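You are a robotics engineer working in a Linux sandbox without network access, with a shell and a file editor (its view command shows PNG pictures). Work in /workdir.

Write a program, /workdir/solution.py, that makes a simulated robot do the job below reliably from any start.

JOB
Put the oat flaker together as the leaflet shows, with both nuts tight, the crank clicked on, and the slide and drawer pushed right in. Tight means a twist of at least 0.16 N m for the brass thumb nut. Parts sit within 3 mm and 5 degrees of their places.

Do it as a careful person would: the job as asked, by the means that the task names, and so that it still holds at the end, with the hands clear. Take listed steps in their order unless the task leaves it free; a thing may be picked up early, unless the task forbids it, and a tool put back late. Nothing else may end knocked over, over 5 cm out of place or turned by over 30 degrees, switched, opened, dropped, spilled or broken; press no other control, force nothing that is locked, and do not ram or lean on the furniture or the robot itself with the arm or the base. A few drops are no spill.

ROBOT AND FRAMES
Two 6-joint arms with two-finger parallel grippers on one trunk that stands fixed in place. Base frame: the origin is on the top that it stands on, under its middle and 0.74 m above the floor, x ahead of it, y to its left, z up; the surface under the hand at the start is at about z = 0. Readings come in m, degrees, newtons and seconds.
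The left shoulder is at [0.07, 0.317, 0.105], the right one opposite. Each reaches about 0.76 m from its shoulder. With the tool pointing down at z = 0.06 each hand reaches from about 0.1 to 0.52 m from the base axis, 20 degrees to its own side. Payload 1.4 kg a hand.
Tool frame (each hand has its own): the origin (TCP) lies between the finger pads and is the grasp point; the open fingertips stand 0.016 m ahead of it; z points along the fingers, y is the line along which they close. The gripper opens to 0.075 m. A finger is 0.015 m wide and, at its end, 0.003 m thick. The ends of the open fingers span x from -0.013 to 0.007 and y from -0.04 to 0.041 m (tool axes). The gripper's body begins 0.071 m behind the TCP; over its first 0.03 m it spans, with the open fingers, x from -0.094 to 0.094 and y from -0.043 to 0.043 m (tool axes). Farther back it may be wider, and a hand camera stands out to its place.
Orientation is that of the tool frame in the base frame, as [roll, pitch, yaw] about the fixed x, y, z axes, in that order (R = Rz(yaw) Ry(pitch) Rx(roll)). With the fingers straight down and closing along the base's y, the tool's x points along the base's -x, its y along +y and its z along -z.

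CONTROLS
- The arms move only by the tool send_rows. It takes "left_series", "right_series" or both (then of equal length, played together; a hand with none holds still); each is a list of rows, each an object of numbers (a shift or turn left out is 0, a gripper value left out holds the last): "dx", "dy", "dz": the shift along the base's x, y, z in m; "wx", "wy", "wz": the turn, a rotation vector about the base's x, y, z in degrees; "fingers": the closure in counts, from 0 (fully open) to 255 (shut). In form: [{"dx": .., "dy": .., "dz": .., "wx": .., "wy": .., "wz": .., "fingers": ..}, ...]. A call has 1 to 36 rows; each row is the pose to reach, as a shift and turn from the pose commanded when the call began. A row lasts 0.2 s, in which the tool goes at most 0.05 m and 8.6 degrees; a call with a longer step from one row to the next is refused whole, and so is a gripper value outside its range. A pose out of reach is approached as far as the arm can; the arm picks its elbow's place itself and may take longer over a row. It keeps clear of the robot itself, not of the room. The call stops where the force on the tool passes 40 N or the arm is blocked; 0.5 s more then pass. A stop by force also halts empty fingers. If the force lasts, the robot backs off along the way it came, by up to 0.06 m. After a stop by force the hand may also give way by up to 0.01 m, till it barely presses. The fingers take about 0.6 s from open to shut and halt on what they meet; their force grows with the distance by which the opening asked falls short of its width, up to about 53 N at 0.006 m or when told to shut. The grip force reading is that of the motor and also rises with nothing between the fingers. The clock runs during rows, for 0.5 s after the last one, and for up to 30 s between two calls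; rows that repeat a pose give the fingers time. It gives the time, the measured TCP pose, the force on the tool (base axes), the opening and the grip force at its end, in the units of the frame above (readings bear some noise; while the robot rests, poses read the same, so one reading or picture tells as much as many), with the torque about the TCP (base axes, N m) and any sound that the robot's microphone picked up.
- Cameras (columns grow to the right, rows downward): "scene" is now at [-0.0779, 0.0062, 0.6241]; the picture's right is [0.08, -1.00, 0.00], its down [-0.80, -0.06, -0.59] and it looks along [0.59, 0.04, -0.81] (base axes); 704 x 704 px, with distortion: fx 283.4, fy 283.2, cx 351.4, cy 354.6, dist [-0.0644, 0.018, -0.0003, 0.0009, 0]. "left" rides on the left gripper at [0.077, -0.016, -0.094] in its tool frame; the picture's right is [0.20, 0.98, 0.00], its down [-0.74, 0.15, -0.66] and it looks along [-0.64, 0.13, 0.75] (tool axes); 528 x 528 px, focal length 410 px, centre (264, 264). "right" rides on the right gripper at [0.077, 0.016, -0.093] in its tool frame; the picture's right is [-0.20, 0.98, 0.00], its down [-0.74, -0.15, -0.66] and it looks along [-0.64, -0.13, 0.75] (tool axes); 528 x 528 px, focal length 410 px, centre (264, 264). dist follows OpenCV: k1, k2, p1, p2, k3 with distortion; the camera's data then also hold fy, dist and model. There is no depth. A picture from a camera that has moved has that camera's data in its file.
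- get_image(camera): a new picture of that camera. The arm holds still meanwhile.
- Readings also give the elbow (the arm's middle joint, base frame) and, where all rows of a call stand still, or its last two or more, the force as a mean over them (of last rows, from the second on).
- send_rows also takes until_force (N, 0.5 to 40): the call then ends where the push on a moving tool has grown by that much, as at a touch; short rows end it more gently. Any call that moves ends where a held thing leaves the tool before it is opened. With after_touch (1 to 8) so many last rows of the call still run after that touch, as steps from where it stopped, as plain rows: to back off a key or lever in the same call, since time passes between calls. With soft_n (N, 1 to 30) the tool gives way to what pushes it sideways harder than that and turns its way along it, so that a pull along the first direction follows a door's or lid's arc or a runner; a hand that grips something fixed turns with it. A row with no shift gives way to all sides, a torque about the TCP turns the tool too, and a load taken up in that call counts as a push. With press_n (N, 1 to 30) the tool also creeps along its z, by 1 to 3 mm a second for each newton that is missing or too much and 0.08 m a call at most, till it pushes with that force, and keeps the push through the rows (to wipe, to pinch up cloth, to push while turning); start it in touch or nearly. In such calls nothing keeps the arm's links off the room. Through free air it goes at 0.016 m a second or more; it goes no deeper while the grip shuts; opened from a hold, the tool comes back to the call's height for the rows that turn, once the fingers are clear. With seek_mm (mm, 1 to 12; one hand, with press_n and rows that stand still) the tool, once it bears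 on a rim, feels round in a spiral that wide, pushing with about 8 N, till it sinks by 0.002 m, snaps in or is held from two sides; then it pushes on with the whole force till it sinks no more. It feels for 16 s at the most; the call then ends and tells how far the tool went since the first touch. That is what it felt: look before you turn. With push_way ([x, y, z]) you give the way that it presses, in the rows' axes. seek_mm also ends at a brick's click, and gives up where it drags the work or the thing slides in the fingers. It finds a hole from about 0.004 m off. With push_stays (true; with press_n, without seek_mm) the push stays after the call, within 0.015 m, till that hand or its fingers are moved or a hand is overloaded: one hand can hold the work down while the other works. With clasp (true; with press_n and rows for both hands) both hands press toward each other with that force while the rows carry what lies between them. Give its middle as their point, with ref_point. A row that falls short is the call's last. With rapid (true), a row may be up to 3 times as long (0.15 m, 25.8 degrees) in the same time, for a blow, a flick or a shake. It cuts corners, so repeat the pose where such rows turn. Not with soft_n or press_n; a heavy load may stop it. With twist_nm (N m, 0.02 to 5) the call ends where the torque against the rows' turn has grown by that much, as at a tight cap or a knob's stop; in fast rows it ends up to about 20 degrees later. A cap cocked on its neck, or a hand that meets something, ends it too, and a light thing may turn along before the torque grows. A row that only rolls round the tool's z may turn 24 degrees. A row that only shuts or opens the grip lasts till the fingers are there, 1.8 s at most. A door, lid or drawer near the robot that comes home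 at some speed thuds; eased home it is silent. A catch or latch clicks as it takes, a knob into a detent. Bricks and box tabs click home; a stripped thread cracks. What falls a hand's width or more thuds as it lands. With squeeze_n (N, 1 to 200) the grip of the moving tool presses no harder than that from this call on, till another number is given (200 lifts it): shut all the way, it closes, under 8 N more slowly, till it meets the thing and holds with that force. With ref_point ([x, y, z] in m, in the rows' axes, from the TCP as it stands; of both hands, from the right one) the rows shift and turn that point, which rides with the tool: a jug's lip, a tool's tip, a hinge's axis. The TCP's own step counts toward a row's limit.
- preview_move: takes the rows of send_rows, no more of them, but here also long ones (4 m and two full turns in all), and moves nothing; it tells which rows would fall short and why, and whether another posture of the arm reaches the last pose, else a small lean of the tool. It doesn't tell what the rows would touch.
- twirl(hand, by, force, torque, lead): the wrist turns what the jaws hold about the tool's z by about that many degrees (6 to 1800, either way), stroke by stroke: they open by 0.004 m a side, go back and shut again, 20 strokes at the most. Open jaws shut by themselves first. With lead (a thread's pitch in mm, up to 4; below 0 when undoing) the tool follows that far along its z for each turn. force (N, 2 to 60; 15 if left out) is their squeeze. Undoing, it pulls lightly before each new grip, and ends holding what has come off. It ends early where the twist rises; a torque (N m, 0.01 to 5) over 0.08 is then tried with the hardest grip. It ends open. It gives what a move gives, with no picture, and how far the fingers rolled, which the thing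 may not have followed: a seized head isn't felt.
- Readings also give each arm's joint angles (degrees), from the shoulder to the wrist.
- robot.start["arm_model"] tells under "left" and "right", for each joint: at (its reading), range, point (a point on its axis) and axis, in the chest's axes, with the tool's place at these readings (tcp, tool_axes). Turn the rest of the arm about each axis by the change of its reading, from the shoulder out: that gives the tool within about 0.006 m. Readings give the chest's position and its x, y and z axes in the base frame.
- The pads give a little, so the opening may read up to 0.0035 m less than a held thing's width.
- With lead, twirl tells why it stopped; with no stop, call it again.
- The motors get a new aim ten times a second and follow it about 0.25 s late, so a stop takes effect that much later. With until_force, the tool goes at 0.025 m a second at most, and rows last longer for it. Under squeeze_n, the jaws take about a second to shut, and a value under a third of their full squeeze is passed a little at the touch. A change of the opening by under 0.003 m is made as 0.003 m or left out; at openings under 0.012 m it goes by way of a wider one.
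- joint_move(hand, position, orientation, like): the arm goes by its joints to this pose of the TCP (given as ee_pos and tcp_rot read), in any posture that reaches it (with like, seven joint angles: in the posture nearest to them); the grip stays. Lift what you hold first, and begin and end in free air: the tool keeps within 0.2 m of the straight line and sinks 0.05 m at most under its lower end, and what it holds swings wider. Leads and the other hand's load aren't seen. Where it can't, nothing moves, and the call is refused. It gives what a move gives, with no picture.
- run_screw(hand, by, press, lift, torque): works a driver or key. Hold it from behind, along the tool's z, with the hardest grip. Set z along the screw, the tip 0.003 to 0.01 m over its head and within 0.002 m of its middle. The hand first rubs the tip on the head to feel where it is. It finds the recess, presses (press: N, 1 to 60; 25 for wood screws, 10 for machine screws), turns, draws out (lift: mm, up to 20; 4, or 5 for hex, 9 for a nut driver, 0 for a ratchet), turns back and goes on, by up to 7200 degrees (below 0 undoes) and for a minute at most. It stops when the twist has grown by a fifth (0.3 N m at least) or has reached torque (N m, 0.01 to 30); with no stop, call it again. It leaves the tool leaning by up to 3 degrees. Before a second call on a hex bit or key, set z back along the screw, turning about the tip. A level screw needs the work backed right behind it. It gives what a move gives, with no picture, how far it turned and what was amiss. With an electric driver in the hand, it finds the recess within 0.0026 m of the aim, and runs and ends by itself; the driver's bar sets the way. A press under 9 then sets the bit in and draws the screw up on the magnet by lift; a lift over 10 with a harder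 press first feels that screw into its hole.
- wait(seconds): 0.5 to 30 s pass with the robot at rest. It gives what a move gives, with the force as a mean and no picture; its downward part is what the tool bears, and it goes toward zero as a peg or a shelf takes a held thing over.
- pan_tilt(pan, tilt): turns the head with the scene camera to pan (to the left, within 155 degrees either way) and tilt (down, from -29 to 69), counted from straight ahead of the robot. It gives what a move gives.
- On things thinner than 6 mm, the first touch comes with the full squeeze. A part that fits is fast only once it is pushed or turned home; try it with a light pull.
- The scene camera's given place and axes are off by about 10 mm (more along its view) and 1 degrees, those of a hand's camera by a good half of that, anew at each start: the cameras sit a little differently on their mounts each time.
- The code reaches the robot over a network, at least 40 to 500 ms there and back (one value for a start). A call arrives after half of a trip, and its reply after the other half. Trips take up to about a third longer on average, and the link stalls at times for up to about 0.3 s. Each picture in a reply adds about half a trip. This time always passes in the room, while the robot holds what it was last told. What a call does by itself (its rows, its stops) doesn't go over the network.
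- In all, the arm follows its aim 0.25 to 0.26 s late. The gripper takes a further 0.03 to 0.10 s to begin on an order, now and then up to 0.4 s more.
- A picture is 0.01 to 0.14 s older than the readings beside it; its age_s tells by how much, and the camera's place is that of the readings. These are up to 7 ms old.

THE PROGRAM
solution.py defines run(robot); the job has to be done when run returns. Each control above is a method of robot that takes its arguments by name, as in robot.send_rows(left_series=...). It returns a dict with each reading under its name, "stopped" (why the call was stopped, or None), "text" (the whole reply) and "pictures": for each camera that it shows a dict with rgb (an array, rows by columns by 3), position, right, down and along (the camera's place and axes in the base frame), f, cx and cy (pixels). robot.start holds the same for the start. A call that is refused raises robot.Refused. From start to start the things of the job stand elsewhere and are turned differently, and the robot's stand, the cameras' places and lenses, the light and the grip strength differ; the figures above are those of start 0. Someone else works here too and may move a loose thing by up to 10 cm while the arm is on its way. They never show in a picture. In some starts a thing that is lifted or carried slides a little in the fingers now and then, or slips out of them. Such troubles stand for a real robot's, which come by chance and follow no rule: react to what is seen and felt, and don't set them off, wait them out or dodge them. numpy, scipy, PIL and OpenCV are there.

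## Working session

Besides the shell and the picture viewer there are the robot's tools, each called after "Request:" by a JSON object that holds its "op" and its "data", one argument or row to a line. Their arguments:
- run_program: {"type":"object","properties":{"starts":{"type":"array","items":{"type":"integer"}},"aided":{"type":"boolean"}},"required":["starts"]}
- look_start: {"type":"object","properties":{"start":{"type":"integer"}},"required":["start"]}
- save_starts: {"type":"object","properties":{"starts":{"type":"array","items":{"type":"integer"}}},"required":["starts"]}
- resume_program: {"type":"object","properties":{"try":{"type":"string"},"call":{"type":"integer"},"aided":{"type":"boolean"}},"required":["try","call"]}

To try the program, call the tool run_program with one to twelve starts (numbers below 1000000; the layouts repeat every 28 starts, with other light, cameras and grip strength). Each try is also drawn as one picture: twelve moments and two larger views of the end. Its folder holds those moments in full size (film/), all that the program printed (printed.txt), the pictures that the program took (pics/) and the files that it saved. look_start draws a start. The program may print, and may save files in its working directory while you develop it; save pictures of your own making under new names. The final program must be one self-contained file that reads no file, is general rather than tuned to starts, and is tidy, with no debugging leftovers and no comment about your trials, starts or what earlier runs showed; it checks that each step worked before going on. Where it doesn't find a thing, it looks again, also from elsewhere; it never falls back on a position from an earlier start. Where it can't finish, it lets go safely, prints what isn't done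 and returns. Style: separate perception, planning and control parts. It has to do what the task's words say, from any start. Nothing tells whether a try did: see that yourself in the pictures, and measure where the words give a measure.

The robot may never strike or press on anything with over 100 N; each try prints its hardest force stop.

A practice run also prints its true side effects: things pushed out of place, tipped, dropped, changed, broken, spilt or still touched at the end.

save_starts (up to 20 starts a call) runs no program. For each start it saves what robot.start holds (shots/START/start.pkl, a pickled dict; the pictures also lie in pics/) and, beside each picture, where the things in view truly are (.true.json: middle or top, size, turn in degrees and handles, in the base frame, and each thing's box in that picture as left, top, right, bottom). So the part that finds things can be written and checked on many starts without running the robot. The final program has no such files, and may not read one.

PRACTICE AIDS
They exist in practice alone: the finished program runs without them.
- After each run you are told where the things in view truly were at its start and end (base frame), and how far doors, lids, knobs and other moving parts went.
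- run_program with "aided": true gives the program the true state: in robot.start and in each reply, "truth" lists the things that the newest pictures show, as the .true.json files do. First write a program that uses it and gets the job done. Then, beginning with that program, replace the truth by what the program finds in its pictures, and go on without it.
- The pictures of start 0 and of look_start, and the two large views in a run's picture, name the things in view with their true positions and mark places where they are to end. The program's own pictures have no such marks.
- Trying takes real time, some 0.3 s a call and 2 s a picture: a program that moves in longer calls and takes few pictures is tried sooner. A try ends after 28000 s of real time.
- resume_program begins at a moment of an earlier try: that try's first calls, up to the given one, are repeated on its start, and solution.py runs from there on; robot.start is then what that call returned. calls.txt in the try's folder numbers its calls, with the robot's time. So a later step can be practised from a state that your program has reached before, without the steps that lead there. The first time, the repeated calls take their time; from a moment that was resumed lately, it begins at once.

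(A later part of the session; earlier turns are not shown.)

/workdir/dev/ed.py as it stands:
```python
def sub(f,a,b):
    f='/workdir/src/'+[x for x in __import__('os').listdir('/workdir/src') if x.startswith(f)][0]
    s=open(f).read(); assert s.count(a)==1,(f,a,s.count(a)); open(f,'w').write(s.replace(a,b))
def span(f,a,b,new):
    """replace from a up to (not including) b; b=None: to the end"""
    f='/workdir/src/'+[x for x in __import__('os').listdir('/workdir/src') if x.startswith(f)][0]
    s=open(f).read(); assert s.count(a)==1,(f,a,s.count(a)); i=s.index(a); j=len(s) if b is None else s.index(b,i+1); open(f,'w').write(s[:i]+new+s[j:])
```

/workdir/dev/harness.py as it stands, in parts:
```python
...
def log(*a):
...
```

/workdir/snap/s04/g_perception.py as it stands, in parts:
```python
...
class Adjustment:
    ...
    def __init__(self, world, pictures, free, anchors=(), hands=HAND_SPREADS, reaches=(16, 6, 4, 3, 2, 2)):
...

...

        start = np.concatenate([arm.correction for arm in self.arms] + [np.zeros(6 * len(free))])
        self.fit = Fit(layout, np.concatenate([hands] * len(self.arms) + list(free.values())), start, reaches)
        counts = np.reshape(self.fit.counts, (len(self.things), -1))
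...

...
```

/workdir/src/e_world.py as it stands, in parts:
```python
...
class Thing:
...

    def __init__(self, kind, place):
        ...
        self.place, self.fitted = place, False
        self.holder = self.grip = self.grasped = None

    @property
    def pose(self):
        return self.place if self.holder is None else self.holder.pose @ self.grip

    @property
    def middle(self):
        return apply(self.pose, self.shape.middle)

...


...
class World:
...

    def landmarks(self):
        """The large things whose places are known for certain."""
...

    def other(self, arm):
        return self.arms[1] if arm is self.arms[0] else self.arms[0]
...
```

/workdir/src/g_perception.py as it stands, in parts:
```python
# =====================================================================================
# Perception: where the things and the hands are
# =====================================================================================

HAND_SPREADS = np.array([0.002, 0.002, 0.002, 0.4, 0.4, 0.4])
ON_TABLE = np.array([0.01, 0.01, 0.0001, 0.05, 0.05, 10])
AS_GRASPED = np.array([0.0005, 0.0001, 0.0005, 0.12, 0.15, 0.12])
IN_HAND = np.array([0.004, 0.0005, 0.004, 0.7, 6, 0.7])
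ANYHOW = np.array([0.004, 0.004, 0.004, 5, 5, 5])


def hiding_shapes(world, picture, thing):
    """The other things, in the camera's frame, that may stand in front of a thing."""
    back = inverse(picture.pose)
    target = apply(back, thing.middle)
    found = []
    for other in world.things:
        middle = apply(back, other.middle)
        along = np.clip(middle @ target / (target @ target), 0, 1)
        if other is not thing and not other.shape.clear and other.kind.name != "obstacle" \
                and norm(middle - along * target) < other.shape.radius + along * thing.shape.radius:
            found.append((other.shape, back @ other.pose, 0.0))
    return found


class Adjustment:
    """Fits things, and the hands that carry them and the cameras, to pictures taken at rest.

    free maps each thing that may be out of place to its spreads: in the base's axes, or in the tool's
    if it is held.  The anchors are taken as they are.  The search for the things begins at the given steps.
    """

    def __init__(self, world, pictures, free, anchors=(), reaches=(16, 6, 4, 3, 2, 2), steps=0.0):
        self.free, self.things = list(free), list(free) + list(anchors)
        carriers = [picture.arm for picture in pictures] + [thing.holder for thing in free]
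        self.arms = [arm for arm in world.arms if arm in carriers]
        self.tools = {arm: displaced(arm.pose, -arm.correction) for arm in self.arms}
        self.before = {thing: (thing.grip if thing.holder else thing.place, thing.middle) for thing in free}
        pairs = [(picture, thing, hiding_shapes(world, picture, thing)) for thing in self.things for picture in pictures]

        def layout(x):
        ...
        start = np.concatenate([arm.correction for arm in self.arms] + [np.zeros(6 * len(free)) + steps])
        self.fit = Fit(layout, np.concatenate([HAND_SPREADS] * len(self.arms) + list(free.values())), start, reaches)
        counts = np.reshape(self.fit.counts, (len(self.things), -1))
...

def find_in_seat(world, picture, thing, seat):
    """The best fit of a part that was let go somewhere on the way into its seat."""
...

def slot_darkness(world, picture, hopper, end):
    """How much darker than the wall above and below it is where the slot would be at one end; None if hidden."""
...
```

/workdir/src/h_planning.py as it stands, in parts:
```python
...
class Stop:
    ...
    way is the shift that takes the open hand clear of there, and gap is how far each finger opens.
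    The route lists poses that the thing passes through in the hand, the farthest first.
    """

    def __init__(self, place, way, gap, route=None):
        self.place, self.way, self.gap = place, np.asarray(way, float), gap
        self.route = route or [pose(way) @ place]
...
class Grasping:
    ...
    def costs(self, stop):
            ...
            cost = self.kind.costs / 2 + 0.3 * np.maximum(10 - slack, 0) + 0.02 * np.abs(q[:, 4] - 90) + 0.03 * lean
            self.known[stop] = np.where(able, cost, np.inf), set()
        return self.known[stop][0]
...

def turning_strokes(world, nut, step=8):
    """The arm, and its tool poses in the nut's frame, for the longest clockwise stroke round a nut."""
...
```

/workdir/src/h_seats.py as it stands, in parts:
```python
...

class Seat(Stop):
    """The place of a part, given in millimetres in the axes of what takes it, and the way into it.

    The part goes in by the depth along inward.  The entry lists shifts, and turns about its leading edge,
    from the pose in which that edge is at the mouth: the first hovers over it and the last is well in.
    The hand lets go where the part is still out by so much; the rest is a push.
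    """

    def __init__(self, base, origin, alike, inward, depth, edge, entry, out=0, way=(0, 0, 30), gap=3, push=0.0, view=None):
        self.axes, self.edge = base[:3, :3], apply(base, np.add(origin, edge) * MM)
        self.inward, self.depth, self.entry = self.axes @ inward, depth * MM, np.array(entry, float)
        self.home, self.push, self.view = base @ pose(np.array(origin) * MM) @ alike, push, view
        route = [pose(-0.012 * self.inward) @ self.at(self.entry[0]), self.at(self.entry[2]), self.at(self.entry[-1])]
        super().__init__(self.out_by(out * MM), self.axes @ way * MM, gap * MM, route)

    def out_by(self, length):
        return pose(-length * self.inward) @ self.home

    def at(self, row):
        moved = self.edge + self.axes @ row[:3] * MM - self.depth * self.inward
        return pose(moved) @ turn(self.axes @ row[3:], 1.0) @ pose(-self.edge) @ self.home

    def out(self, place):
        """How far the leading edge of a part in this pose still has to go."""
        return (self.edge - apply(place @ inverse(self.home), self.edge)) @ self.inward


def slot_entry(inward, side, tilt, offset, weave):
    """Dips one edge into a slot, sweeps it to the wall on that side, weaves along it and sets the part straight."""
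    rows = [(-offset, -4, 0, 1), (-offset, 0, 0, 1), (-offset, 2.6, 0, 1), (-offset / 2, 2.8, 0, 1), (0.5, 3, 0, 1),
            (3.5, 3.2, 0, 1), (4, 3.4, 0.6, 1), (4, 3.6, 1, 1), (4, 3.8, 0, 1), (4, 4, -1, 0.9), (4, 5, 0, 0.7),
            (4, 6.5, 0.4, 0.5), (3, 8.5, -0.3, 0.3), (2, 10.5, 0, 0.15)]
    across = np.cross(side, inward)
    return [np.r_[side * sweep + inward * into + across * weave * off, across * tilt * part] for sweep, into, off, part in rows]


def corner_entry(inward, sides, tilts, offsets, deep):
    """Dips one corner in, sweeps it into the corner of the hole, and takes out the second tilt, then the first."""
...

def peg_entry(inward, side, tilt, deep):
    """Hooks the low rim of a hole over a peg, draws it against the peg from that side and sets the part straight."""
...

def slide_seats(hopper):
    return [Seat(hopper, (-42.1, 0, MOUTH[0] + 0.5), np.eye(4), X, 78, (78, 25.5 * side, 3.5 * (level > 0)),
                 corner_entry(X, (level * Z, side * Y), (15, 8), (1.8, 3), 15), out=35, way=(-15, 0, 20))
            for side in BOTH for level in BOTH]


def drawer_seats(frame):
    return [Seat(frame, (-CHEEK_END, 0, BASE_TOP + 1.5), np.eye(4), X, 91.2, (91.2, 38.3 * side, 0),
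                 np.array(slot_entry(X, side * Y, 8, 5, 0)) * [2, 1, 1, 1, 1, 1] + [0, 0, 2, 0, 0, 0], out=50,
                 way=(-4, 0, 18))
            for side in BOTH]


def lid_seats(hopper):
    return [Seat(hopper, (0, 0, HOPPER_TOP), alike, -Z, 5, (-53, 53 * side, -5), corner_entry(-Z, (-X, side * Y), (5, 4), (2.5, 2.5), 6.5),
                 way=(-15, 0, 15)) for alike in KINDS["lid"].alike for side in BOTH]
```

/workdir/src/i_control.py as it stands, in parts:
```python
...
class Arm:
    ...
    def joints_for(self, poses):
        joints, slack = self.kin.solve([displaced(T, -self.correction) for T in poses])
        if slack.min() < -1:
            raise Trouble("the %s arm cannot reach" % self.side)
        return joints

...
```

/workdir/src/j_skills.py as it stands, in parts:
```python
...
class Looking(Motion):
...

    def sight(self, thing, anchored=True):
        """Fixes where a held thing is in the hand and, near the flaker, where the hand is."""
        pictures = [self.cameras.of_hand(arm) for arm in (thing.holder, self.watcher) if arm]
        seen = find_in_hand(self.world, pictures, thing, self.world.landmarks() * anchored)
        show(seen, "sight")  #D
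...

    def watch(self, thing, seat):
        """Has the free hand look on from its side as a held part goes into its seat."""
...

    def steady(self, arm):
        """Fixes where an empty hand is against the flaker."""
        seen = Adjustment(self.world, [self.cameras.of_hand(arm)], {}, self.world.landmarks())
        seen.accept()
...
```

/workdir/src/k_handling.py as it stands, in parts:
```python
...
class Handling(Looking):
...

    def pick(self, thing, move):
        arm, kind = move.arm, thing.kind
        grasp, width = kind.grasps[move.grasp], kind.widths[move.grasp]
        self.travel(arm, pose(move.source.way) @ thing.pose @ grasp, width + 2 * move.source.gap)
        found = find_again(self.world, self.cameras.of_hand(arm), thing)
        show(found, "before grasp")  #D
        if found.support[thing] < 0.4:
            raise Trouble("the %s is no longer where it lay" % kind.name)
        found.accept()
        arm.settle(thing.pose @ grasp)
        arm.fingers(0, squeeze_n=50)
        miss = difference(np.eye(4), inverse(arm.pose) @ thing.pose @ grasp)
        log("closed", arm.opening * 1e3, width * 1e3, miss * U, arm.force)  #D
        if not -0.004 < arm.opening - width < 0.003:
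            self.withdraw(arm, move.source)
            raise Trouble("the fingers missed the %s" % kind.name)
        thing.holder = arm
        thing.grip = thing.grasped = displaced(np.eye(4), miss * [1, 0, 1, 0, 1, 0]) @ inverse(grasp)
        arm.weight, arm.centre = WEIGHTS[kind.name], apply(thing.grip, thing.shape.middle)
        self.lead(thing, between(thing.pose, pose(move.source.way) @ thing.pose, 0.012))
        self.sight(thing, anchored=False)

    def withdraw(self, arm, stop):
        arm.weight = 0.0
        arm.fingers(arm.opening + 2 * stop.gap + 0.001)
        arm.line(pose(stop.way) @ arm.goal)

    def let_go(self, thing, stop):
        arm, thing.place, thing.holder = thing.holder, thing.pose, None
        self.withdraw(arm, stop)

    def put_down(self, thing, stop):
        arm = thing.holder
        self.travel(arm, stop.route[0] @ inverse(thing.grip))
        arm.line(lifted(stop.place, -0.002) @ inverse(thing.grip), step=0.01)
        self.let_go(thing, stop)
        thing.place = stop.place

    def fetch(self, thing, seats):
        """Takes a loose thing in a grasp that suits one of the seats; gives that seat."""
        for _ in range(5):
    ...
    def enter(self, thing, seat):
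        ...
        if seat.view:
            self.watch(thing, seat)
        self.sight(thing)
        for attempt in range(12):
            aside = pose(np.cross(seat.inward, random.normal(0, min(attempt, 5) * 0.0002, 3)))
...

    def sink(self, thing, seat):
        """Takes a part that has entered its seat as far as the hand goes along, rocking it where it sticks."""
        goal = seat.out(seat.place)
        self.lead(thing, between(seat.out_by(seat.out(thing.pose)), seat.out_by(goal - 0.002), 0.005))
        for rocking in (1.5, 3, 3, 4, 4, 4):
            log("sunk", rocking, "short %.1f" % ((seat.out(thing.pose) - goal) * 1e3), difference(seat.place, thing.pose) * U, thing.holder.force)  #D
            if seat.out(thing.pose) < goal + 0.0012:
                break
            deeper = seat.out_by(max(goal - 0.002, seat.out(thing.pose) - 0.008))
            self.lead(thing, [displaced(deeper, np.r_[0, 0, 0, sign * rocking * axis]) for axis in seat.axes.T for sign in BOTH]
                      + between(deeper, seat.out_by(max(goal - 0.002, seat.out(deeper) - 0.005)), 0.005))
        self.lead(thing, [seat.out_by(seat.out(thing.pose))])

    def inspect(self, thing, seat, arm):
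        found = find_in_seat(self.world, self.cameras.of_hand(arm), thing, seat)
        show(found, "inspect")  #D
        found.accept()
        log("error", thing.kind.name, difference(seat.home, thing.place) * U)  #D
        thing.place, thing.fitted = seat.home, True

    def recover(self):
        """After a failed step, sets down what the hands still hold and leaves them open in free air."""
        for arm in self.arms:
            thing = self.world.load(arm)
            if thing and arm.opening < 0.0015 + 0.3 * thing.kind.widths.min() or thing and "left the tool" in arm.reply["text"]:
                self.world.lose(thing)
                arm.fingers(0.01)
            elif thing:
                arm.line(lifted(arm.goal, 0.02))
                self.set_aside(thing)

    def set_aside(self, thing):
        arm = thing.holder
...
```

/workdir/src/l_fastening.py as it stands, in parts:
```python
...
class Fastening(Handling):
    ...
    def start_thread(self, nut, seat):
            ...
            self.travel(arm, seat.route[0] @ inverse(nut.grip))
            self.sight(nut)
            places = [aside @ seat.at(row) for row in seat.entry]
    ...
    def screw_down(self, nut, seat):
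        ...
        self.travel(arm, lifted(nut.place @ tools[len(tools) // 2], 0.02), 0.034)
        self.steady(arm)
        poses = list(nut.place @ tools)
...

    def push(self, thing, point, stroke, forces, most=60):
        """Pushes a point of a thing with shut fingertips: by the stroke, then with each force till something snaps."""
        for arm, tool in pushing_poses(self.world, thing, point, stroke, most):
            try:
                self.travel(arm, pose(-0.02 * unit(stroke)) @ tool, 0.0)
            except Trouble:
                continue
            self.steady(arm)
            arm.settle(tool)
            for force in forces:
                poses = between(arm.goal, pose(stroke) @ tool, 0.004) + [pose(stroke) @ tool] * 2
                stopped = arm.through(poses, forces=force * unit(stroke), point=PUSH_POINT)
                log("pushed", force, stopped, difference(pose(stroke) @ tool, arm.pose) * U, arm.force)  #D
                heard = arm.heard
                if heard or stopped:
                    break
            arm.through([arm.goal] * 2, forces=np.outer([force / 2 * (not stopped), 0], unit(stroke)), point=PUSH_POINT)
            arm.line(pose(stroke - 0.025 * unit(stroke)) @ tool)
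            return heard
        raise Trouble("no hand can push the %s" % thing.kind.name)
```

```bash
cd /workdir; python - <<'EOF'
exec(open('/workdir/dev/ed.py').read())
sub('g_p','anchors=(), reaches=(16, 6, 4, 3, 2, 2), steps=0.0):','anchors=(), reaches=(16, 6, 4, 3, 2, 2), steps=0.0, hands=HAND_SPREADS):')
sub('g_p','np.concatenate([HAND_SPREADS] * len(self.arms)','np.concatenate([hands] * len(self.arms)')
sub('h_s','''        self.axes, self.edge = base[:3, :3], apply(base, np.add(origin, edge) * MM)''','''        self.base, self.axes, self.edge = base, base.place[:3, :3], apply(base.place, np.add(origin, edge) * MM)''')
sub('h_s','self.home, self.push, self.view = base @ pose','self.home, self.push, self.view = base.place @ pose')
span('h_s','def corner_entry','def peg_entry','''def corner_entry(inward, sides, tilts, offsets, deep, sweep=1.0):
    """Dips one corner in, sweeps it into the corner of the hole, and takes out the second tilt, then the first."""
    rows = [(-1, -1, -4, 1, 1), (-1, -1, 0, 1, 1), (-1, -1, 2.5, 1, 1), (0, 0, 3, 1, 1), (3, 3, 3.3, 1, 1),
            (4, 4, 3.6, 1, 0.65), (4, 4, 3.8, 1, 0.3), (4, 3, 4, 1, -0.1), (4, 2, 4.5, 0.8, -0.2), (4, 0, 5.5, 0.6, 0),
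            (3, -1, 7, 0.4, 0), (2, 1, 9, 0.2, 0), (1, 0, 12, 0.05, 0), (0, 0, 15, 0, 0)]
    rows, sides = np.array(rows), np.array(sides)
    sweeps = np.where(np.arange(len(rows))[:, None] < 3, -np.array(offsets), rows[:, :2] * sweep)
    return np.c_[sweeps @ sides + np.outer(np.minimum(rows[:, 2], deep), inward), rows[:, 3:] * tilts @ np.cross(sides, inward)]


''')
span('h_s','def slide_seats',None,'''def slide_seats(hopper):
    return [Seat(hopper, (-HOPPER_FRONT, 0, MOUTH[0] + 0.4), np.eye(4), X, 78.2, (78.2, 25.5 * side, 0),
                 corner_entry(X, (-Z, side * Y), (12, 6), (1.5, 1.8), 7, (0.8, 0.6)), out=30, way=(-15, 0, 20),
                 view=(0.17, 20, 50)) for side in BOTH]


def drawer_seats(frame):
    return [Seat(frame, (-CHEEK_END, 0, BASE_TOP), np.eye(4), X, 90.2, (90.2, 38.2 * side, 0),
                 np.array(slot_entry(X, side * Y, 8, 4, 0)) * [2, 1, 1, 1, 1, 1] + [0, 0, 3, 0, 0, 0], out=45,
                 way=(-8, 0, 18), gap=5) for side in BOTH]


def lid_seats(hopper):
    return [Seat(hopper, (0, 0, HOPPER_TOP), alike, -Z, 6, (-53.2, 53.2 * side, -6),
                 corner_entry(-Z, (-X, side * Y), (4, 3), (2, 2), 8, 0.5), way=(-15, 0, 15), view=(0.22, 5, 45))
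            for alike in KINDS["lid"].alike for side in BOTH]
''')
span('e_w','    def landmarks','    def other','')
sub('j_s','''    def sight(self, thing, anchored=True):
        """Fixes where a held thing is in the hand and, near the flaker, where the hand is."""''','''    def sight(self, thing, *anchors):
        """Fixes where a held thing is in the hand, and where the hand is against the anchors."""''')
sub('j_s','self.world.landmarks() * anchored)','anchors)')
sub('j_s','''    def steady(self, arm):
        """Fixes where an empty hand is against the flaker."""
        seen = Adjustment(self.world, [self.cameras.of_hand(arm)], {}, self.world.landmarks())''','''    def steady(self, arm, *anchors):
        """Fixes where an empty hand is against the anchors."""
        seen = Adjustment(self.world, [self.cameras.of_hand(arm)], {}, anchors)''')
sub('k_h','self.sight(thing, anchored=False)','self.sight(thing)')
sub('k_h','''            self.watch(thing, seat)
        self.sight(thing)''','''            self.watch(thing, seat)
        self.sight(thing, seat.base)''')
sub('k_h','''            self.sight(thing)
            log("hover"''','''            self.sight(thing, seat.base)
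            log("hover"''')
s=open('src/l_fastening.py').read().replace('self.sight(nut)','self.sight(nut, seat.base)').replace('self.steady(arm)','self.steady(arm, self.world.frame)'); open('src/l_fastening.py','w').write(s)
EOF
cat > dev/exp1.py <<'EOF'
exec(open('/workdir/dev/harness.py').read())
def run(robot):
    robot=spy(robot); s=restore('/workdir/runs/032_start16/ck0554.pkl',Fastening); w=s.world; F=w.frame; s.watcher=None; H=w.named('hopper')[0]
    for a in s.arms: a.correction=np.zeros(6)
    try:
        th=s.next_loose('slide'); seat=s.fetch(th,slide_seats(H)); a=th.holder; checkpoint(s,'held')
        s.enter(th,seat); s.sight(th,H); log('in',difference(seat.home,th.pose)*U); s.sink(th,seat); s.sight(th,H); log('seated',difference(seat.place,th.pose)*U); s.let_go(th,seat)
        found=Adjustment(w,[s.cameras.of_hand(x) for x in s.arms],{th:ANYHOW},[H]); show(found,'inspect'); found.accept(); log('error',difference(seat.place,th.place)*U)
        checkpoint(s,'half')
        s.push(th,apply(th.place,[-.0155,0,.009]),seat.inward*(seat.out(th.place)+0.002),(1,))
        th.place=seat.home
        found=Adjustment(w,[s.cameras.of_hand(x) for x in s.arms],{th:ANYHOW},[H]); show(found,'inspect'); found.accept(); log('error',difference(seat.home,th.place)*U)
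        th.fitted=True; s.watcher=None; checkpoint(s,'slide')
    except Exception: log(traceback.format_exc())
EOF
```

```text
(no output)
```

Request:
{"op": "resume_program", "data": {
  "try": "032_start16",
  "call": 554
}}

```text
start 16: the program ran to its end; ended at 1231 s after 23 calls; force stops 0; side effects: flaker slide is still touched; picture: runs/033_start16/film.png
truly, at the start (base frame, m): bronze bush middle [0.162, 0.149, 0.011], turned 32.0 degrees; bronze bush middle [0.254, 0.206, 0.011], turned -108.0 degrees; bronze bush middle [0.468, 0.038, 0.011], turned 79.0 degrees; bronze bush middle [0.457, 0.405, 0.011], turned -159.0 degrees; long roller middle [0.434, 0.17, 0.024], turned -169.0 degrees; short roller middle [0.494, 0.188, 0.024], turned 11.0 degrees; clear guard middle [0.354, 0.324, 0.035], turned -90.0 degrees; bearing clamp middle [0.259, 0.35, 0.012], turned 135.0 degrees; clear guard middle [0.402, 0.324, 0.035], turned -90.0 degrees; oat hopper middle [0.461, -0.175, 0.056], turned -173.0 degrees; feed slide middle [0.321, -0.31, 0.009], turned 51.0 degrees; hopper lid middle [0.563, -0.343, 0.02], turned -79.0 degrees; flake drawer middle [0.283, -0.439, 0.029], turned -98.0 degrees; brass thumb nut middle [0.191, -0.179, 0.008], turned 128.0 degrees; brass thumb nut middle [0.164, -0.232, 0.008], turned -99.0 degrees; flaker crank middle [0.307, -0.202, 0.01], turned 3.0 degrees
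truly, at the end (base frame, m): bronze bush middle [0.365, 0.051, 0.119], turned -90.0 degrees; bronze bush middle [0.335, 0.051, 0.119], turned 90.0 degrees; long roller middle [0.335, -0.005, 0.118], turned 180.0 degrees; short roller middle [0.365, 0.0, 0.118], turned 0.0 degrees; bearing clamp middle [0.349, 0.051, 0.136], turned 90.0 degrees; clear guard middle [0.312, 0.0, 0.108], turned 90.0 degrees; bearing clamp middle [0.349, -0.051, 0.136], turned -91.0 degrees; oat hopper middle [0.351, -0.001, 0.188], turned -90.0 degrees; feed slide middle [0.307, -0.001, 0.167], turned -90.0 degrees; flake drawer middle [0.283, -0.439, 0.029], turned -98.0 degrees; brass thumb nut middle [0.35, 0.051, 0.156], turned 149.0 degrees; brass thumb nut middle [0.35, -0.051, 0.156], turned 18.0 degrees; flaker crank middle [0.333, -0.115, 0.082], turned 180.0 degrees; roller rest middle [0.463, 0.182, 0.012], turned -79.0 degrees; slotted block middle [0.377, 0.324, 0.009], turned -90.0 degrees; leaflet middle [0.644, 0.191, 0.133], turned -89.0 degrees
```

```bash
cd /workdir; cut -c1-220 runs/033_start16/log.txt; python dev/ov.py 033 3 500 'o*sight' 'o*inspect'
```

```text
[558 1193s r57 c2]   fit locate slide slide 0.83/397 x [[0.0, 0.0, 0.5, -0.1, 0.2, 0.0], [-0.3, -0.7, -0.0, 0.0, -0.0, 0.2]]
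[558 1193s r57 c2] moves slide [ 314.08 -306.13    8.59] [('right', 11, array([ 0.17,  0.01, -0.98]), array([267.43,   2.18]))]
[560 1197s r60 c3]   fit before grasp slide 0.79/214 x [[-0.1, 0.0, 2.2, 0.3, -0.2, 0.0], [1.4, -0.4, -0.0, -0.0, 0.0, -5.0]]
[562 1201s r62 c3] closed 29.0 28.800000000000004 [ 0.44  1.05 -0.52 -0.07  0.09 -0.11] [0.6 0.3 0.6]
[564 1202s r65 c3]   fit sight slide 0.74/195 x [[0.0, -0.0, -0.0, 0.0, 0.0, 0.0], [0.6, -0.0, -0.4, -0.0, -0.0, 0.2]]
[564 1202s r65 c3] CHECKPOINT held
[569 1216s r83 c4]   fit sight slide 0.79/409 hopper 0.70/442 x [[-0.5, -1.0, 0.8, 0.5, -0.1, 0.3], [-0.4, -1.6, 1.8, 0.1, -0.3, -0.5], [0.8, 0.0, -0.7, -0.1, 0.0, 0.3]]
[572 1219s r88 c4]   fit sight slide 0.79/424 hopper 0.70/423 x [[-0.6, -0.9, 0.8, 0.5, -0.1, 0.2], [-0.5, -1.4, 2.1, 0.1, -0.5, -0.3], [0.7, 0.1, -0.6, -0.1, 0.0, 0.3]]
[572 1219s r88 c4] hover [-1.13 -0.33  0.65 -0.06 -0.34 -0.01]
[572 1219s r88 c4] sag [ 0.26  0.04 -0.09  0.29  0.16  0.5 ] [ 0.    0.22  0.19  0.08 -0.83  0.01]
[573 1224s r94 c4] entered 0 short 0.5 [-0.47  0.86  0.05  0.37 -0.1   0.2 ] [-0.7 -2.5 -1.6]
[575 1224s r97 c5]   fit sight slide 0.77/383 hopper 0.68/437 x [[-1.8, -1.0, 1.0, 0.6, -0.0, 0.1], [-1.6, -3.6, 1.8, -0.1, -0.3, -0.0], [0.4, 0.1, -0.5, -0.1, 0.1, 0.3]]
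[575 1224s r97 c5] in [-73.34  -3.76  -0.51   0.06   0.02   0.52]
[576 1229s r103 c5] sunk 1.5 short 8.8 [-8.24 -2.66  1.1  -0.51  1.24  1.23] [-5.6 -3.  -2.5]
[577 1231s r106 c5] sunk 3 short 4.4 [-4.07 -2.15 -0.33 -0.72  0.54  0.61] [-2.2  2.   1.6]
[577 1231s r106 c5] Traceback (most recent call last):
  File "<string>", line 7, in run
  File "/workdir/src/k_handling.py", line 113, in sink
    self.lead(thing, [displaced(deeper, np.r_[0, 0, 0, sign * rocking * axis]) for axis in seat.axes.T for sign in BOTH]
    ~~~~~~~~~^^^^^^^^^^^^^^^^^^^^^^^^^^^^^^^^^^^^^^^^^^^^^^^^^^^^^^^^^^^^^^^^^^^^^^^^^^^^^^^^^^^^^^^^^^^^^^^^^^^^^^^^^^^
              + between(deeper, seat.out_by(max(goal - 0.002, seat.out(deeper) - 0.005)), 0.005))
              ^^^^^^^^^^^^^^^^^^^^^^^^^^^^^^^^^^^^^^^^^^^^^^^^^^^^^^^^^^^^^^^^^^^^^^^^^^^^^^^^^^^
  File "/workdir/src/k_handling.py", line 78, in lead
    return self.must(arm.through(tools))
                     ~~~~~~~~~~~^^^^^^^
  File "/workdir/src/i_control.py", line 123, in through
    return self.play(self.joints_for(poses), **options)
                     ~~~~~~~~~~~~~~~^^^^^^^
  File "/workdir/src/i_control.py", line 60, in joints_for
    raise Trouble("the %s arm cannot reach" % self.side)
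<run_path>.Trouble: the right arm cannot reach
```

View /workdir/view/a.png

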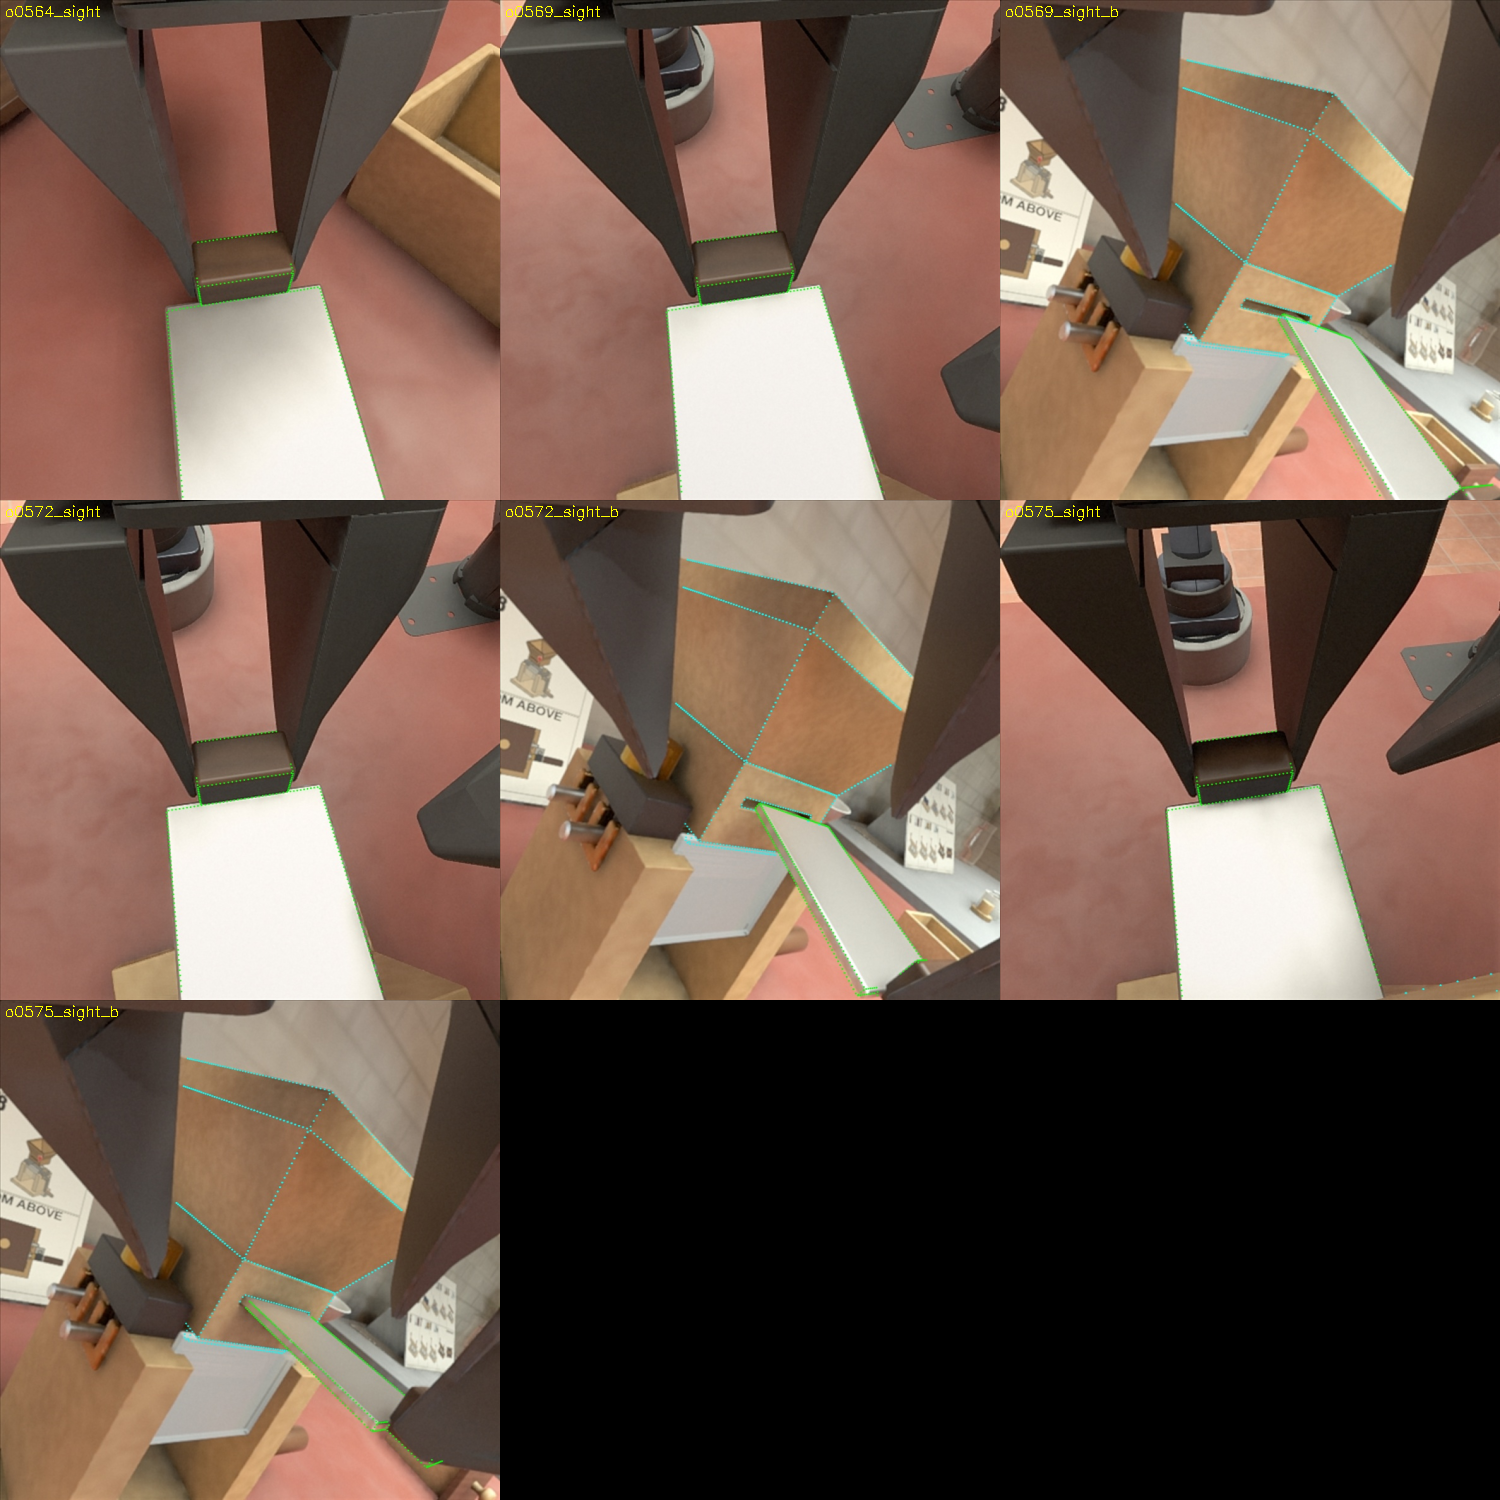

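```bash
cd /workdir; python - <<'EOF'
exec(open('/workdir/dev/ed.py').read())
span('h_s','class Seat','def slot_entry','''class Seat(Stop):
    """The place of a part, given in millimetres in the axes of the base that takes it, and the way into it.

    The part goes in by the depth along inward.  The entry lists shifts, and turns about its leading edge,
    from the pose in which that edge is at the mouth: the first hovers over it and the last is well in.
    The hand lets go where the part is still out by so much.  The view gives the distance, elevation and
    azimuth from which a seat is best seen; if there is one, the free hand looks on from there.
    """

    def __init__(self, base, origin, alike, inward, depth, edge, entry, out=0, way=(0, 0, 30), gap=3, push=0.0, view=None):
        self.base, self.axes, self.edge = base, base.place[:3, :3], apply(base.place, np.add(origin, edge) * MM)
        self.inward, self.depth, self.entry = self.axes @ inward, depth * MM, np.array(entry, float)
        self.home, self.push, self.view = base.place @ pose(np.array(origin) * MM) @ alike, push, view
        route = [pose(-0.012 * self.inward) @ self.at(self.entry[0]), self.at(self.entry[2]), self.at(self.entry[-1])]
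        super().__init__(self.out_by(out * MM), self.axes @ way * MM, gap * MM, route, self.edge - self.depth * self.inward)

    def out_by(self, length):
        return pose(-length * self.inward) @ self.home

    def at(self, row):
        moved = self.mouth + self.axes @ row[:3] * MM
        return pose(moved) @ turn(self.axes @ row[3:], 1.0) @ pose(-self.edge) @ self.home

    def out(self, place):
        """How far the leading edge of a part in this pose still has to go."""
        return (self.edge - apply(place @ inverse(self.home), self.edge)) @ self.inward

    def holds(self, thing, out=0.0):
        """Whether a part sits as it should, if need be short of home by up to the given length."""
        place = self.out_by(np.clip(self.out(thing.place), 0, out))
        off = norm(thing.middle - apply(place, thing.shape.middle))
        return off < 0.0024 + 0.05 * out and norm(difference(place, thing.place)[3:]) < 4 + 40 * out


''')
sub('h_s','out=30, way=(-15, 0, 20),','out=40, way=(-15, 0, 20),')
sub('h_s','''(-CHEEK_END, 0, BASE_TOP), np.eye(4)''','''(-CHEEK_END, 0, BASE_TOP + 0.7), np.eye(4)''')
sub('h_s','''[0, 0, 3, 0, 0, 0], out=45,
                 way=(-8, 0, 18), gap=5)''','''[0, 0, 3, 0, 0, 0], out=45,
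                 way=(-8, 0, 18), gap=5, view=(0.2, 25, 45))''')
sub('h_p','''    The route lists poses that the thing passes through in the hand, the farthest first.
    """

    def __init__(self, place, way, gap, route=None):
        self.place, self.way, self.gap = place, np.asarray(way, float), gap''','''    The route lists poses that the thing passes through in the hand, the farthest first, and the mouth
    is a point that the hand's camera should see from the first of them.
    """

    def __init__(self, place, way, gap, route=None, mouth=None):
        self.place, self.way, self.gap, self.mouth = place, np.asarray(way, float), gap, mouth''')
sub('h_p','''            self.known[stop] = np.where''','''            if stop.mouth is not None:
                cameras = stop.route[0] @ self.kind.grasps @ self.arm.nominal_camera
                sight = stop.mouth - cameras[:, :3, 3]
                cost += 6 * ((sight * cameras[:, :3, 2]).sum(1) < 0.8 * np.linalg.norm(sight, axis=1))
            self.known[stop] = np.where''')
sub('h_p','''def turning_strokes''','''def plan_retaking(world, thing, seat):
    """The move that takes a part which sits badly and puts it into its seat anew; or None."""
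    graspings = [Grasping(world, arm, thing) for arm in world.arms]
    moves = cheapest_moves(graspings, Stop(thing.place, seat.way, seat.gap), [seat])
    return moves and moves[0]


def turning_strokes''')
span('g_p','def find_in_seat','def slot_darkness','''def find_in_seat(world, pictures, thing, seat):
    """The best fit of a part that was let go somewhere on the way into its seat."""
    believed, trials = thing.place, []
    outs = sorted(np.arange(0, seat.depth + 0.002, 0.004), key=lambda out: abs(out - seat.out(believed)))
    for thing.place in [believed] + [seat.out_by(out) for out in outs[:8]]:
        trials.append(Adjustment(world, pictures, {thing: ANYHOW / 4}, [seat.base], (10, 6, 4, 3, 2, 2)))
        if trials[-1].support[thing] > 0.72:
            break
    thing.place = believed
    return max(trials, key=lambda trial: trial.merit(thing))


''')
span('j_s','    def watch(self','    def steady','''    def look_at_seat(self, arm, seat, point):
        """A picture of a point at a seat, from the side of the flaker that the arm is on; or None."""
        distance, elevation, azimuth = seat.view or (0.17, 35, 55)
        azimuth = yaw_of(self.world.frame.place) + (azimuth if arm is self.right else -azimuth)
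        near = [thing for thing in self.world.things if thing.shape.distance(apply(inverse(thing.pose), point[None]))[0] < 0.025]
        return self.look(arm, point, distance, elevation, azimuth, near)

    def watch(self, thing, seat):
        """Has the free hand look on as a held part goes into its seat."""
        self.watcher = self.world.other(thing.holder)
        if self.look_at_seat(self.watcher, seat, seat.mouth - 0.005 * seat.inward) is None:
            self.watcher = None

    def inspect(self, thing, seat, arms=(), out=0.0):
        """Tells whether a part sits well, as seen by these arms from where they are or else from the side."""
        def views():
            if arms:
                yield [self.cameras.of_hand(arm) for arm in arms]
            self.watcher = None
            for arm in self.nearer_arms(thing.middle):
                yield list(filter(None, [self.look_at_seat(arm, seat, thing.middle)]))

        seen = False
        for pictures in filter(None, views()):
            found = find_in_seat(self.world, pictures, thing, seat)
            show(found, "inspect")  #D
            if found.support[thing] > 0.45 and found.count[thing] > 25:
                seen = found.accept()
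                log("error", thing.kind.name, difference(seat.home, thing.place) * U)  #D
                if seat.holds(thing, out):
                    return True
        if not seen:
            self.world.lose(thing)
            raise Trouble("the %s is not in its place" % thing.kind.name)
        return False

''')
span('k_h','    def pick(self','    def withdraw','''    def pick(self, thing, move):
        """Takes a thing up from the table."""
        self.hover(thing, move)
        found = find_again(self.world, self.cameras.of_hand(move.arm), thing)
        show(found, "before grasp")  #D
        if found.support[thing] < 0.4:
            raise Trouble("the %s is no longer where it lay" % thing.kind.name)
        found.accept()
        self.take(thing, move, move.source.way)

    def retake(self, thing, seat):
        """Takes a part out of its seat again."""
        move = plan_retaking(self.world, thing, seat)
        if move is None:
            raise Trouble("no hand can get at the %s" % thing.kind.name)
        self.hover(thing, move)
        self.steady(move.arm, thing, seat.base)
        self.take(thing, move, (seat.out(thing.pose) - seat.out(seat.route[0])) * seat.inward)

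    def hover(self, thing, move):
        opening = thing.kind.widths[move.grasp] + 2 * move.source.gap
        self.travel(move.arm, pose(move.source.way) @ thing.pose @ thing.kind.grasps[move.grasp], opening)

    def take(self, thing, move, away):
        arm, kind = move.arm, thing.kind
        grasp, width = kind.grasps[move.grasp], kind.widths[move.grasp]
        arm.settle(thing.pose @ grasp)
        arm.fingers(0, squeeze_n=50)
        miss = difference(np.eye(4), inverse(arm.pose) @ thing.pose @ grasp)
        log("closed", arm.opening * 1e3, width * 1e3, miss * U, arm.force)  #D
        if not -0.004 < arm.opening - width < 0.003:
            self.withdraw(arm, move.source)
            raise Trouble("the fingers missed the %s" % kind.name)
        thing.holder, thing.width = arm, arm.opening
        thing.grip = thing.grasped = displaced(np.eye(4), miss * [1, 0, 1, 0, 1, 0]) @ inverse(grasp)
        arm.weight, arm.centre = WEIGHTS[kind.name], apply(thing.grip, thing.shape.middle)
        self.lead(thing, between(thing.pose, pose(away) @ thing.pose, 0.012))
        self.sight(thing)

''')
sub('e_w','self.holder = self.grip = self.grasped = None','self.holder = self.grip = self.grasped = self.width = None')
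span('k_h','    def sink(self','    def set_aside','''    def sink(self, thing, seat):
        """Takes a part that has entered its seat as far as the hand goes along, rocking it where it sticks."""
        goal = seat.out(seat.place)
        self.lead(thing, between(seat.out_by(seat.out(thing.pose)), seat.out_by(goal - 0.002), 0.005))
        for rocking in (1.5, 3, 3, 4, 4, 4):
            log("sunk", rocking, "short %.1f" % ((seat.out(thing.pose) - goal) * 1e3), difference(seat.place, thing.pose) * U, thing.holder.force)  #D
            if seat.out(thing.pose) < 1.2 * goal + 0.0012:
                break
            deeper = seat.out_by(max(goal - 0.002, seat.out(thing.pose) - 0.008))
            self.lead(thing, [displaced(deeper, np.r_[0, 0, 0, sign * rocking * axis]) for axis in seat.axes.T for sign in BOTH]
                      + between(deeper, seat.out_by(max(goal - 0.002, seat.out(deeper) - 0.005)), 0.005))
        self.lead(thing, [seat.out_by(seat.out(thing.pose))])

    def draw_out(self, thing, seat):
        """Takes a held part back to where it is clear of its seat."""
        length = seat.out(seat.route[0]) - seat.out(thing.pose)
        if length > 0 and norm(thing.middle - apply(seat.home, thing.shape.middle)) < seat.depth + 0.03:
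            self.lead(thing, between(thing.pose, pose(-length * seat.inward) @ thing.pose, 0.008))

    def recover(self):
        """After a failed step, sets down what the hands still hold and notes what they have lost."""
        self.watcher = None
        for arm in self.arms:
            thing = self.world.load(arm)
            if thing and thing.dropped:
                thing.place, thing.holder, arm.weight = thing.pose, None, 0.0
                self.world.lose(thing)
            elif thing:
                self.set_aside(thing)

''')
sub('e_w','''    @property
    def top(self):''','''    @property
    def dropped(self):
        return self.holder.opening < 0.5 * self.width

    @property
    def top(self):''')
sub('i_c','''        if slack.min() < -1:
            raise Trouble("the %s arm cannot reach" % self.side)
        return joints''','''        if slack.min() < -5:
            raise Trouble("the %s arm cannot reach" % self.side)
        return np.clip(joints, self.kin.low + 0.5, self.kin.high - 0.5)''')
span('l_f','    def push(self',None,'''    def push(self, thing, point, stroke, forces, most=60):
        """Pushes a point of a thing with shut fingertips: by the stroke, then with each force till something snaps."""
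        for arm, tool in pushing_poses(self.world, thing, point, stroke, most):
            try:
                self.travel(arm, pose(-0.02 * unit(stroke)) @ tool, 0.0)
            except Trouble:
                continue
            self.steady(arm, thing, self.world.frame)
            arm.settle(tool)
            for force in forces:
                poses = between(arm.goal, pose(stroke) @ tool, 0.004) + [pose(stroke) @ tool] * 2
                stopped = arm.through(poses, forces=force * unit(stroke), point=PUSH_POINT)
                log("pushed", force, stopped, difference(pose(stroke) @ tool, arm.pose) * U, arm.force)  #D
                heard = arm.heard
                if heard or stopped:
                    break
            arm.through([arm.goal] * 2, forces=np.outer([force / 2 * (not stopped), 0], unit(stroke)), point=PUSH_POINT)
            arm.line(pose(stroke - 0.025 * unit(stroke)) @ tool)
            return heard
        raise Trouble("no hand can push the %s" % thing.kind.name)

    def push_home(self, thing, seat, handle):
        """Pushes a part that runs in a guide right in, by a point of it given in millimetres."""
        for force in (1, 3, 6, 12):
            stroke = seat.inward * (seat.out(thing.place) + 0.0015)
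            self.push(thing, apply(thing.place, np.array(handle) * MM), stroke, [force])
            thing.place = seat.home
            if self.inspect(thing, seat) and seat.out(thing.place) < 0.0012:
                return
        raise Trouble("the %s does not go right in" % thing.kind.name)
''')
open('/workdir/src/m_job.py','w').write('''# =====================================================================================
# The job
# =====================================================================================


class Step:
    """One part to put in, and how far that has got."""

    def __init__(self, title, name, seats, *details):
        self.title, self.name, self.make_seats, self.details = title, name, seats, details
        self.part = self.seat = None
        self.fast = self.done = False

    def seats(self, world):
        on_hopper = self.name in ("slide", "lid")
        return self.make_seats(world.named("hopper")[0] if on_hopper else world.frame, *self.details)


def leaflet():
    ends, sides = ((1, "back"), (-1, "front")), ((1, "left"), (-1, "right"))
    steps = [Step("%s %s bush" % (a, b), "bush", bush_seats, end, side) for end, a in ends for side, b in sides]
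    steps += [Step(name, name, roller_seats, end, name) for end, name in ((1, "short roller"), (-1, "long roller"))]
    steps += [Step(word + " guard", "guard", guard_seats, end) for end, word in ends]
    steps += [Step(word + " " + name, name, seats, side) for name, seats in (("clamp", clamp_seats), ("nut", nut_seats))
              for side, word in sides]
    return steps + [Step(name, name, seats) for name, seats in (
        ("crank", crank_seats), ("hopper", hopper_seats), ("slide", slide_seats), ("drawer", drawer_seats), ("lid", lid_seats))]


class Job(Fastening):
    """Goes through the leaflet."""

    ATTEMPTS = 7
    HANDLES = {"slide": (-15.5, 0, 8), "drawer": (-30.1, 0, 29.8)}

    def __init__(self, robot):
        super().__init__(robot)
        self.steps = leaflet()

    def run(self):
        try:
            if self.world.frame is None:  #D
                self.survey()  #D
                checkpoint(self, "calibrated")  #D
            for step in self.steps:
                if step.done:  #D
                    continue  #D
                self.persist(step)
                checkpoint(self, step.title)  #D
        except Trouble as trouble:
            print("Gave up: %s." % trouble)
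            print("Not done: %s." % ", ".join(step.title for step in self.steps if not step.done))
            log("GAVE UP", traceback.format_exc())  #D
        else:
            print("The flaker is put together.")
        self.stand_clear()
        log("END")  #D

    def persist(self, step):
        for attempt in range(1, self.ATTEMPTS + 1):
            try:
                self.recover()
                return self.carry_out(step)
            except Trouble as trouble:
                log("TROUBLE", step.title, trouble)  #D
                if attempt == self.ATTEMPTS:
                    raise

    def carry_out(self, step):
        if step.part not in self.world.things:
            seats = step.seats(self.world)
            thing = self.next_loose(step.name)
            self.clear_way(thing, seats)
            self.put_in(step, thing, self.fetch(thing, seats))
        elif not self.inspect(step.part, step.seat, out=step.seat.play):
            thing, step.part = step.part, None
            self.retake(thing, step.seat)
            self.put_in(step, thing, step.seat)
        self.make_fast(step)
        self.watcher, step.done = None, True

    def clear_way(self, thing, seats):
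        """Moves the loose parts aside that lie where this one is to go."""
        places = [place for seat in seats for place in (seat.home, seat.route[0])]
        for other in in_the_way(self.world, thing.shape, places, thing):
            step = next(step for step in self.steps if step.name == other.kind.name)
            self.make_way(other, [] if step.name in ("slide", "lid") else step.seats(self.world))

    def put_in(self, step, thing, seat):
        """Puts a held part into its seat, lets go and sees that it sits there."""
        arm = thing.holder
        try:
            if step.name == "nut":
                self.start_thread(thing, seat)
            else:
                self.enter(thing, seat)
                self.sink(thing, seat)
            step.fast = step.name == "crank" and self.click_on(thing, seat)
        except Trouble:
            if not thing.dropped:
                self.draw_out(thing, seat)
                raise
            if seat.out(thing.pose) > seat.depth + 0.005:
                raise
        self.let_go(thing, seat)
        step.part, step.seat, thing.fitted = thing, seat, True
        if not self.inspect(thing, seat, list(filter(None, (arm, self.watcher))), seat.play):
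            raise Trouble("the %s sits badly" % step.name)
        self.watcher = None

    def make_fast(self, step):
        thing, seat = step.part, step.seat
        if step.name == "nut":
            thing.place = seat.out_by(seat.out(thing.place))
            self.screw_down(thing, seat)
        elif step.name in self.HANDLES:
            self.push_home(thing, seat, self.HANDLES[step.name])
        if step.name != "hopper":
            thing.place = seat.home

    def stand_clear(self):
        """Leaves both hands empty and folded away."""
        for action in (self.recover, lambda: self.park(self.left), lambda: self.park(self.right)):
            try:
                action()
            except Trouble as trouble:
                print("Could not stand clear: %s." % trouble)


def run(robot):
    Job(robot).run()
''')
sub('h_s','''        route = [pose(-0.012''','''        self.play = 1.4 * out * MM
        route = [pose(-0.012''')
EOF
cat > dev/exp1.py <<'EOF'
exec(open('/workdir/dev/harness.py').read())
def run(robot):
    robot=spy(robot); s=restore('/workdir/runs/032_start16/ck0554.pkl',Job); w=s.world; s.watcher=None; s.steps=leaflet()
    for st in s.steps[:14]: st.done=True
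    for a in s.arms: a.correction=np.zeros(6)
    try: s.run()
    except Exception: log(traceback.format_exc())
EOF
```

```text
(no output)
```

Request:
{"op": "resume_program", "data": {
  "try": "032_start16",
  "call": 554
}}

```text
start 16: the program ran to its end; ended at 1184 s after 0 calls; force stops 0; side effects: none; picture: runs/034_start16/film.png
truly, at the start (base frame, m): bronze bush middle [0.162, 0.149, 0.011], turned 32.0 degrees; bronze bush middle [0.254, 0.206, 0.011], turned -108.0 degrees; bronze bush middle [0.468, 0.038, 0.011], turned 79.0 degrees; bronze bush middle [0.457, 0.405, 0.011], turned -159.0 degrees; long roller middle [0.434, 0.17, 0.024], turned -169.0 degrees; short roller middle [0.494, 0.188, 0.024], turned 11.0 degrees; clear guard middle [0.354, 0.324, 0.035], turned -90.0 degrees; bearing clamp middle [0.259, 0.35, 0.012], turned 135.0 degrees; clear guard middle [0.402, 0.324, 0.035], turned -90.0 degrees; oat hopper middle [0.461, -0.175, 0.056], turned -173.0 degrees; feed slide middle [0.321, -0.31, 0.009], turned 51.0 degrees; hopper lid middle [0.563, -0.343, 0.02], turned -79.0 degrees; flake drawer middle [0.283, -0.439, 0.029], turned -98.0 degrees; brass thumb nut middle [0.191, -0.179, 0.008], turned 128.0 degrees; brass thumb nut middle [0.164, -0.232, 0.008], turned -99.0 degrees; flaker crank middle [0.307, -0.202, 0.01], turned 3.0 degrees
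truly, at the end (base frame, m): bronze bush middle [0.365, 0.051, 0.119], turned -90.0 degrees; bronze bush middle [0.335, 0.051, 0.119], turned 90.0 degrees; long roller middle [0.335, -0.005, 0.118], turned 180.0 degrees; short roller middle [0.365, 0.0, 0.118], turned 0.0 degrees; bearing clamp middle [0.349, 0.051, 0.136], turned 90.0 degrees; clear guard middle [0.312, 0.0, 0.108], turned 90.0 degrees; bearing clamp middle [0.349, -0.051, 0.136], turned -91.0 degrees; oat hopper middle [0.349, 0.0, 0.188], turned -90.0 degrees; feed slide middle [0.321, -0.31, 0.009], turned 51.0 degrees; hopper lid middle [0.563, -0.343, 0.02], turned -79.0 degrees; flake drawer middle [0.283, -0.439, 0.029], turned -98.0 degrees; brass thumb nut middle [0.35, 0.051, 0.156], turned 149.0 degrees; brass thumb nut middle [0.35, -0.051, 0.156], turned 18.0 degrees; flaker crank middle [0.333, -0.115, 0.082], turned 180.0 degrees; roller rest middle [0.463, 0.182, 0.012], turned -79.0 degrees; slotted block middle [0.377, 0.324, 0.009], turned -90.0 degrees
```

```bash
cd /workdir; cut -c1-220 runs/034_start16/log.txt | tail -8
```

```text
  File "/workdir/src/h_seats.py", line 23, in __init__
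    route = [pose(-0.012 * self.inward) @ self.at(self.entry[0]), self.at(self.entry[2]), self.at(self.entry[-1])]
                                          ~~~~~~~^^^^^^^^^^^^^^^
  File "/workdir/src/h_seats.py", line 30, in at
    moved = self.mouth + self.axes @ row[:3] * MM
            ^^^^^^^^^^
AttributeError: 'Seat' object has no attribute 'mouth'
```

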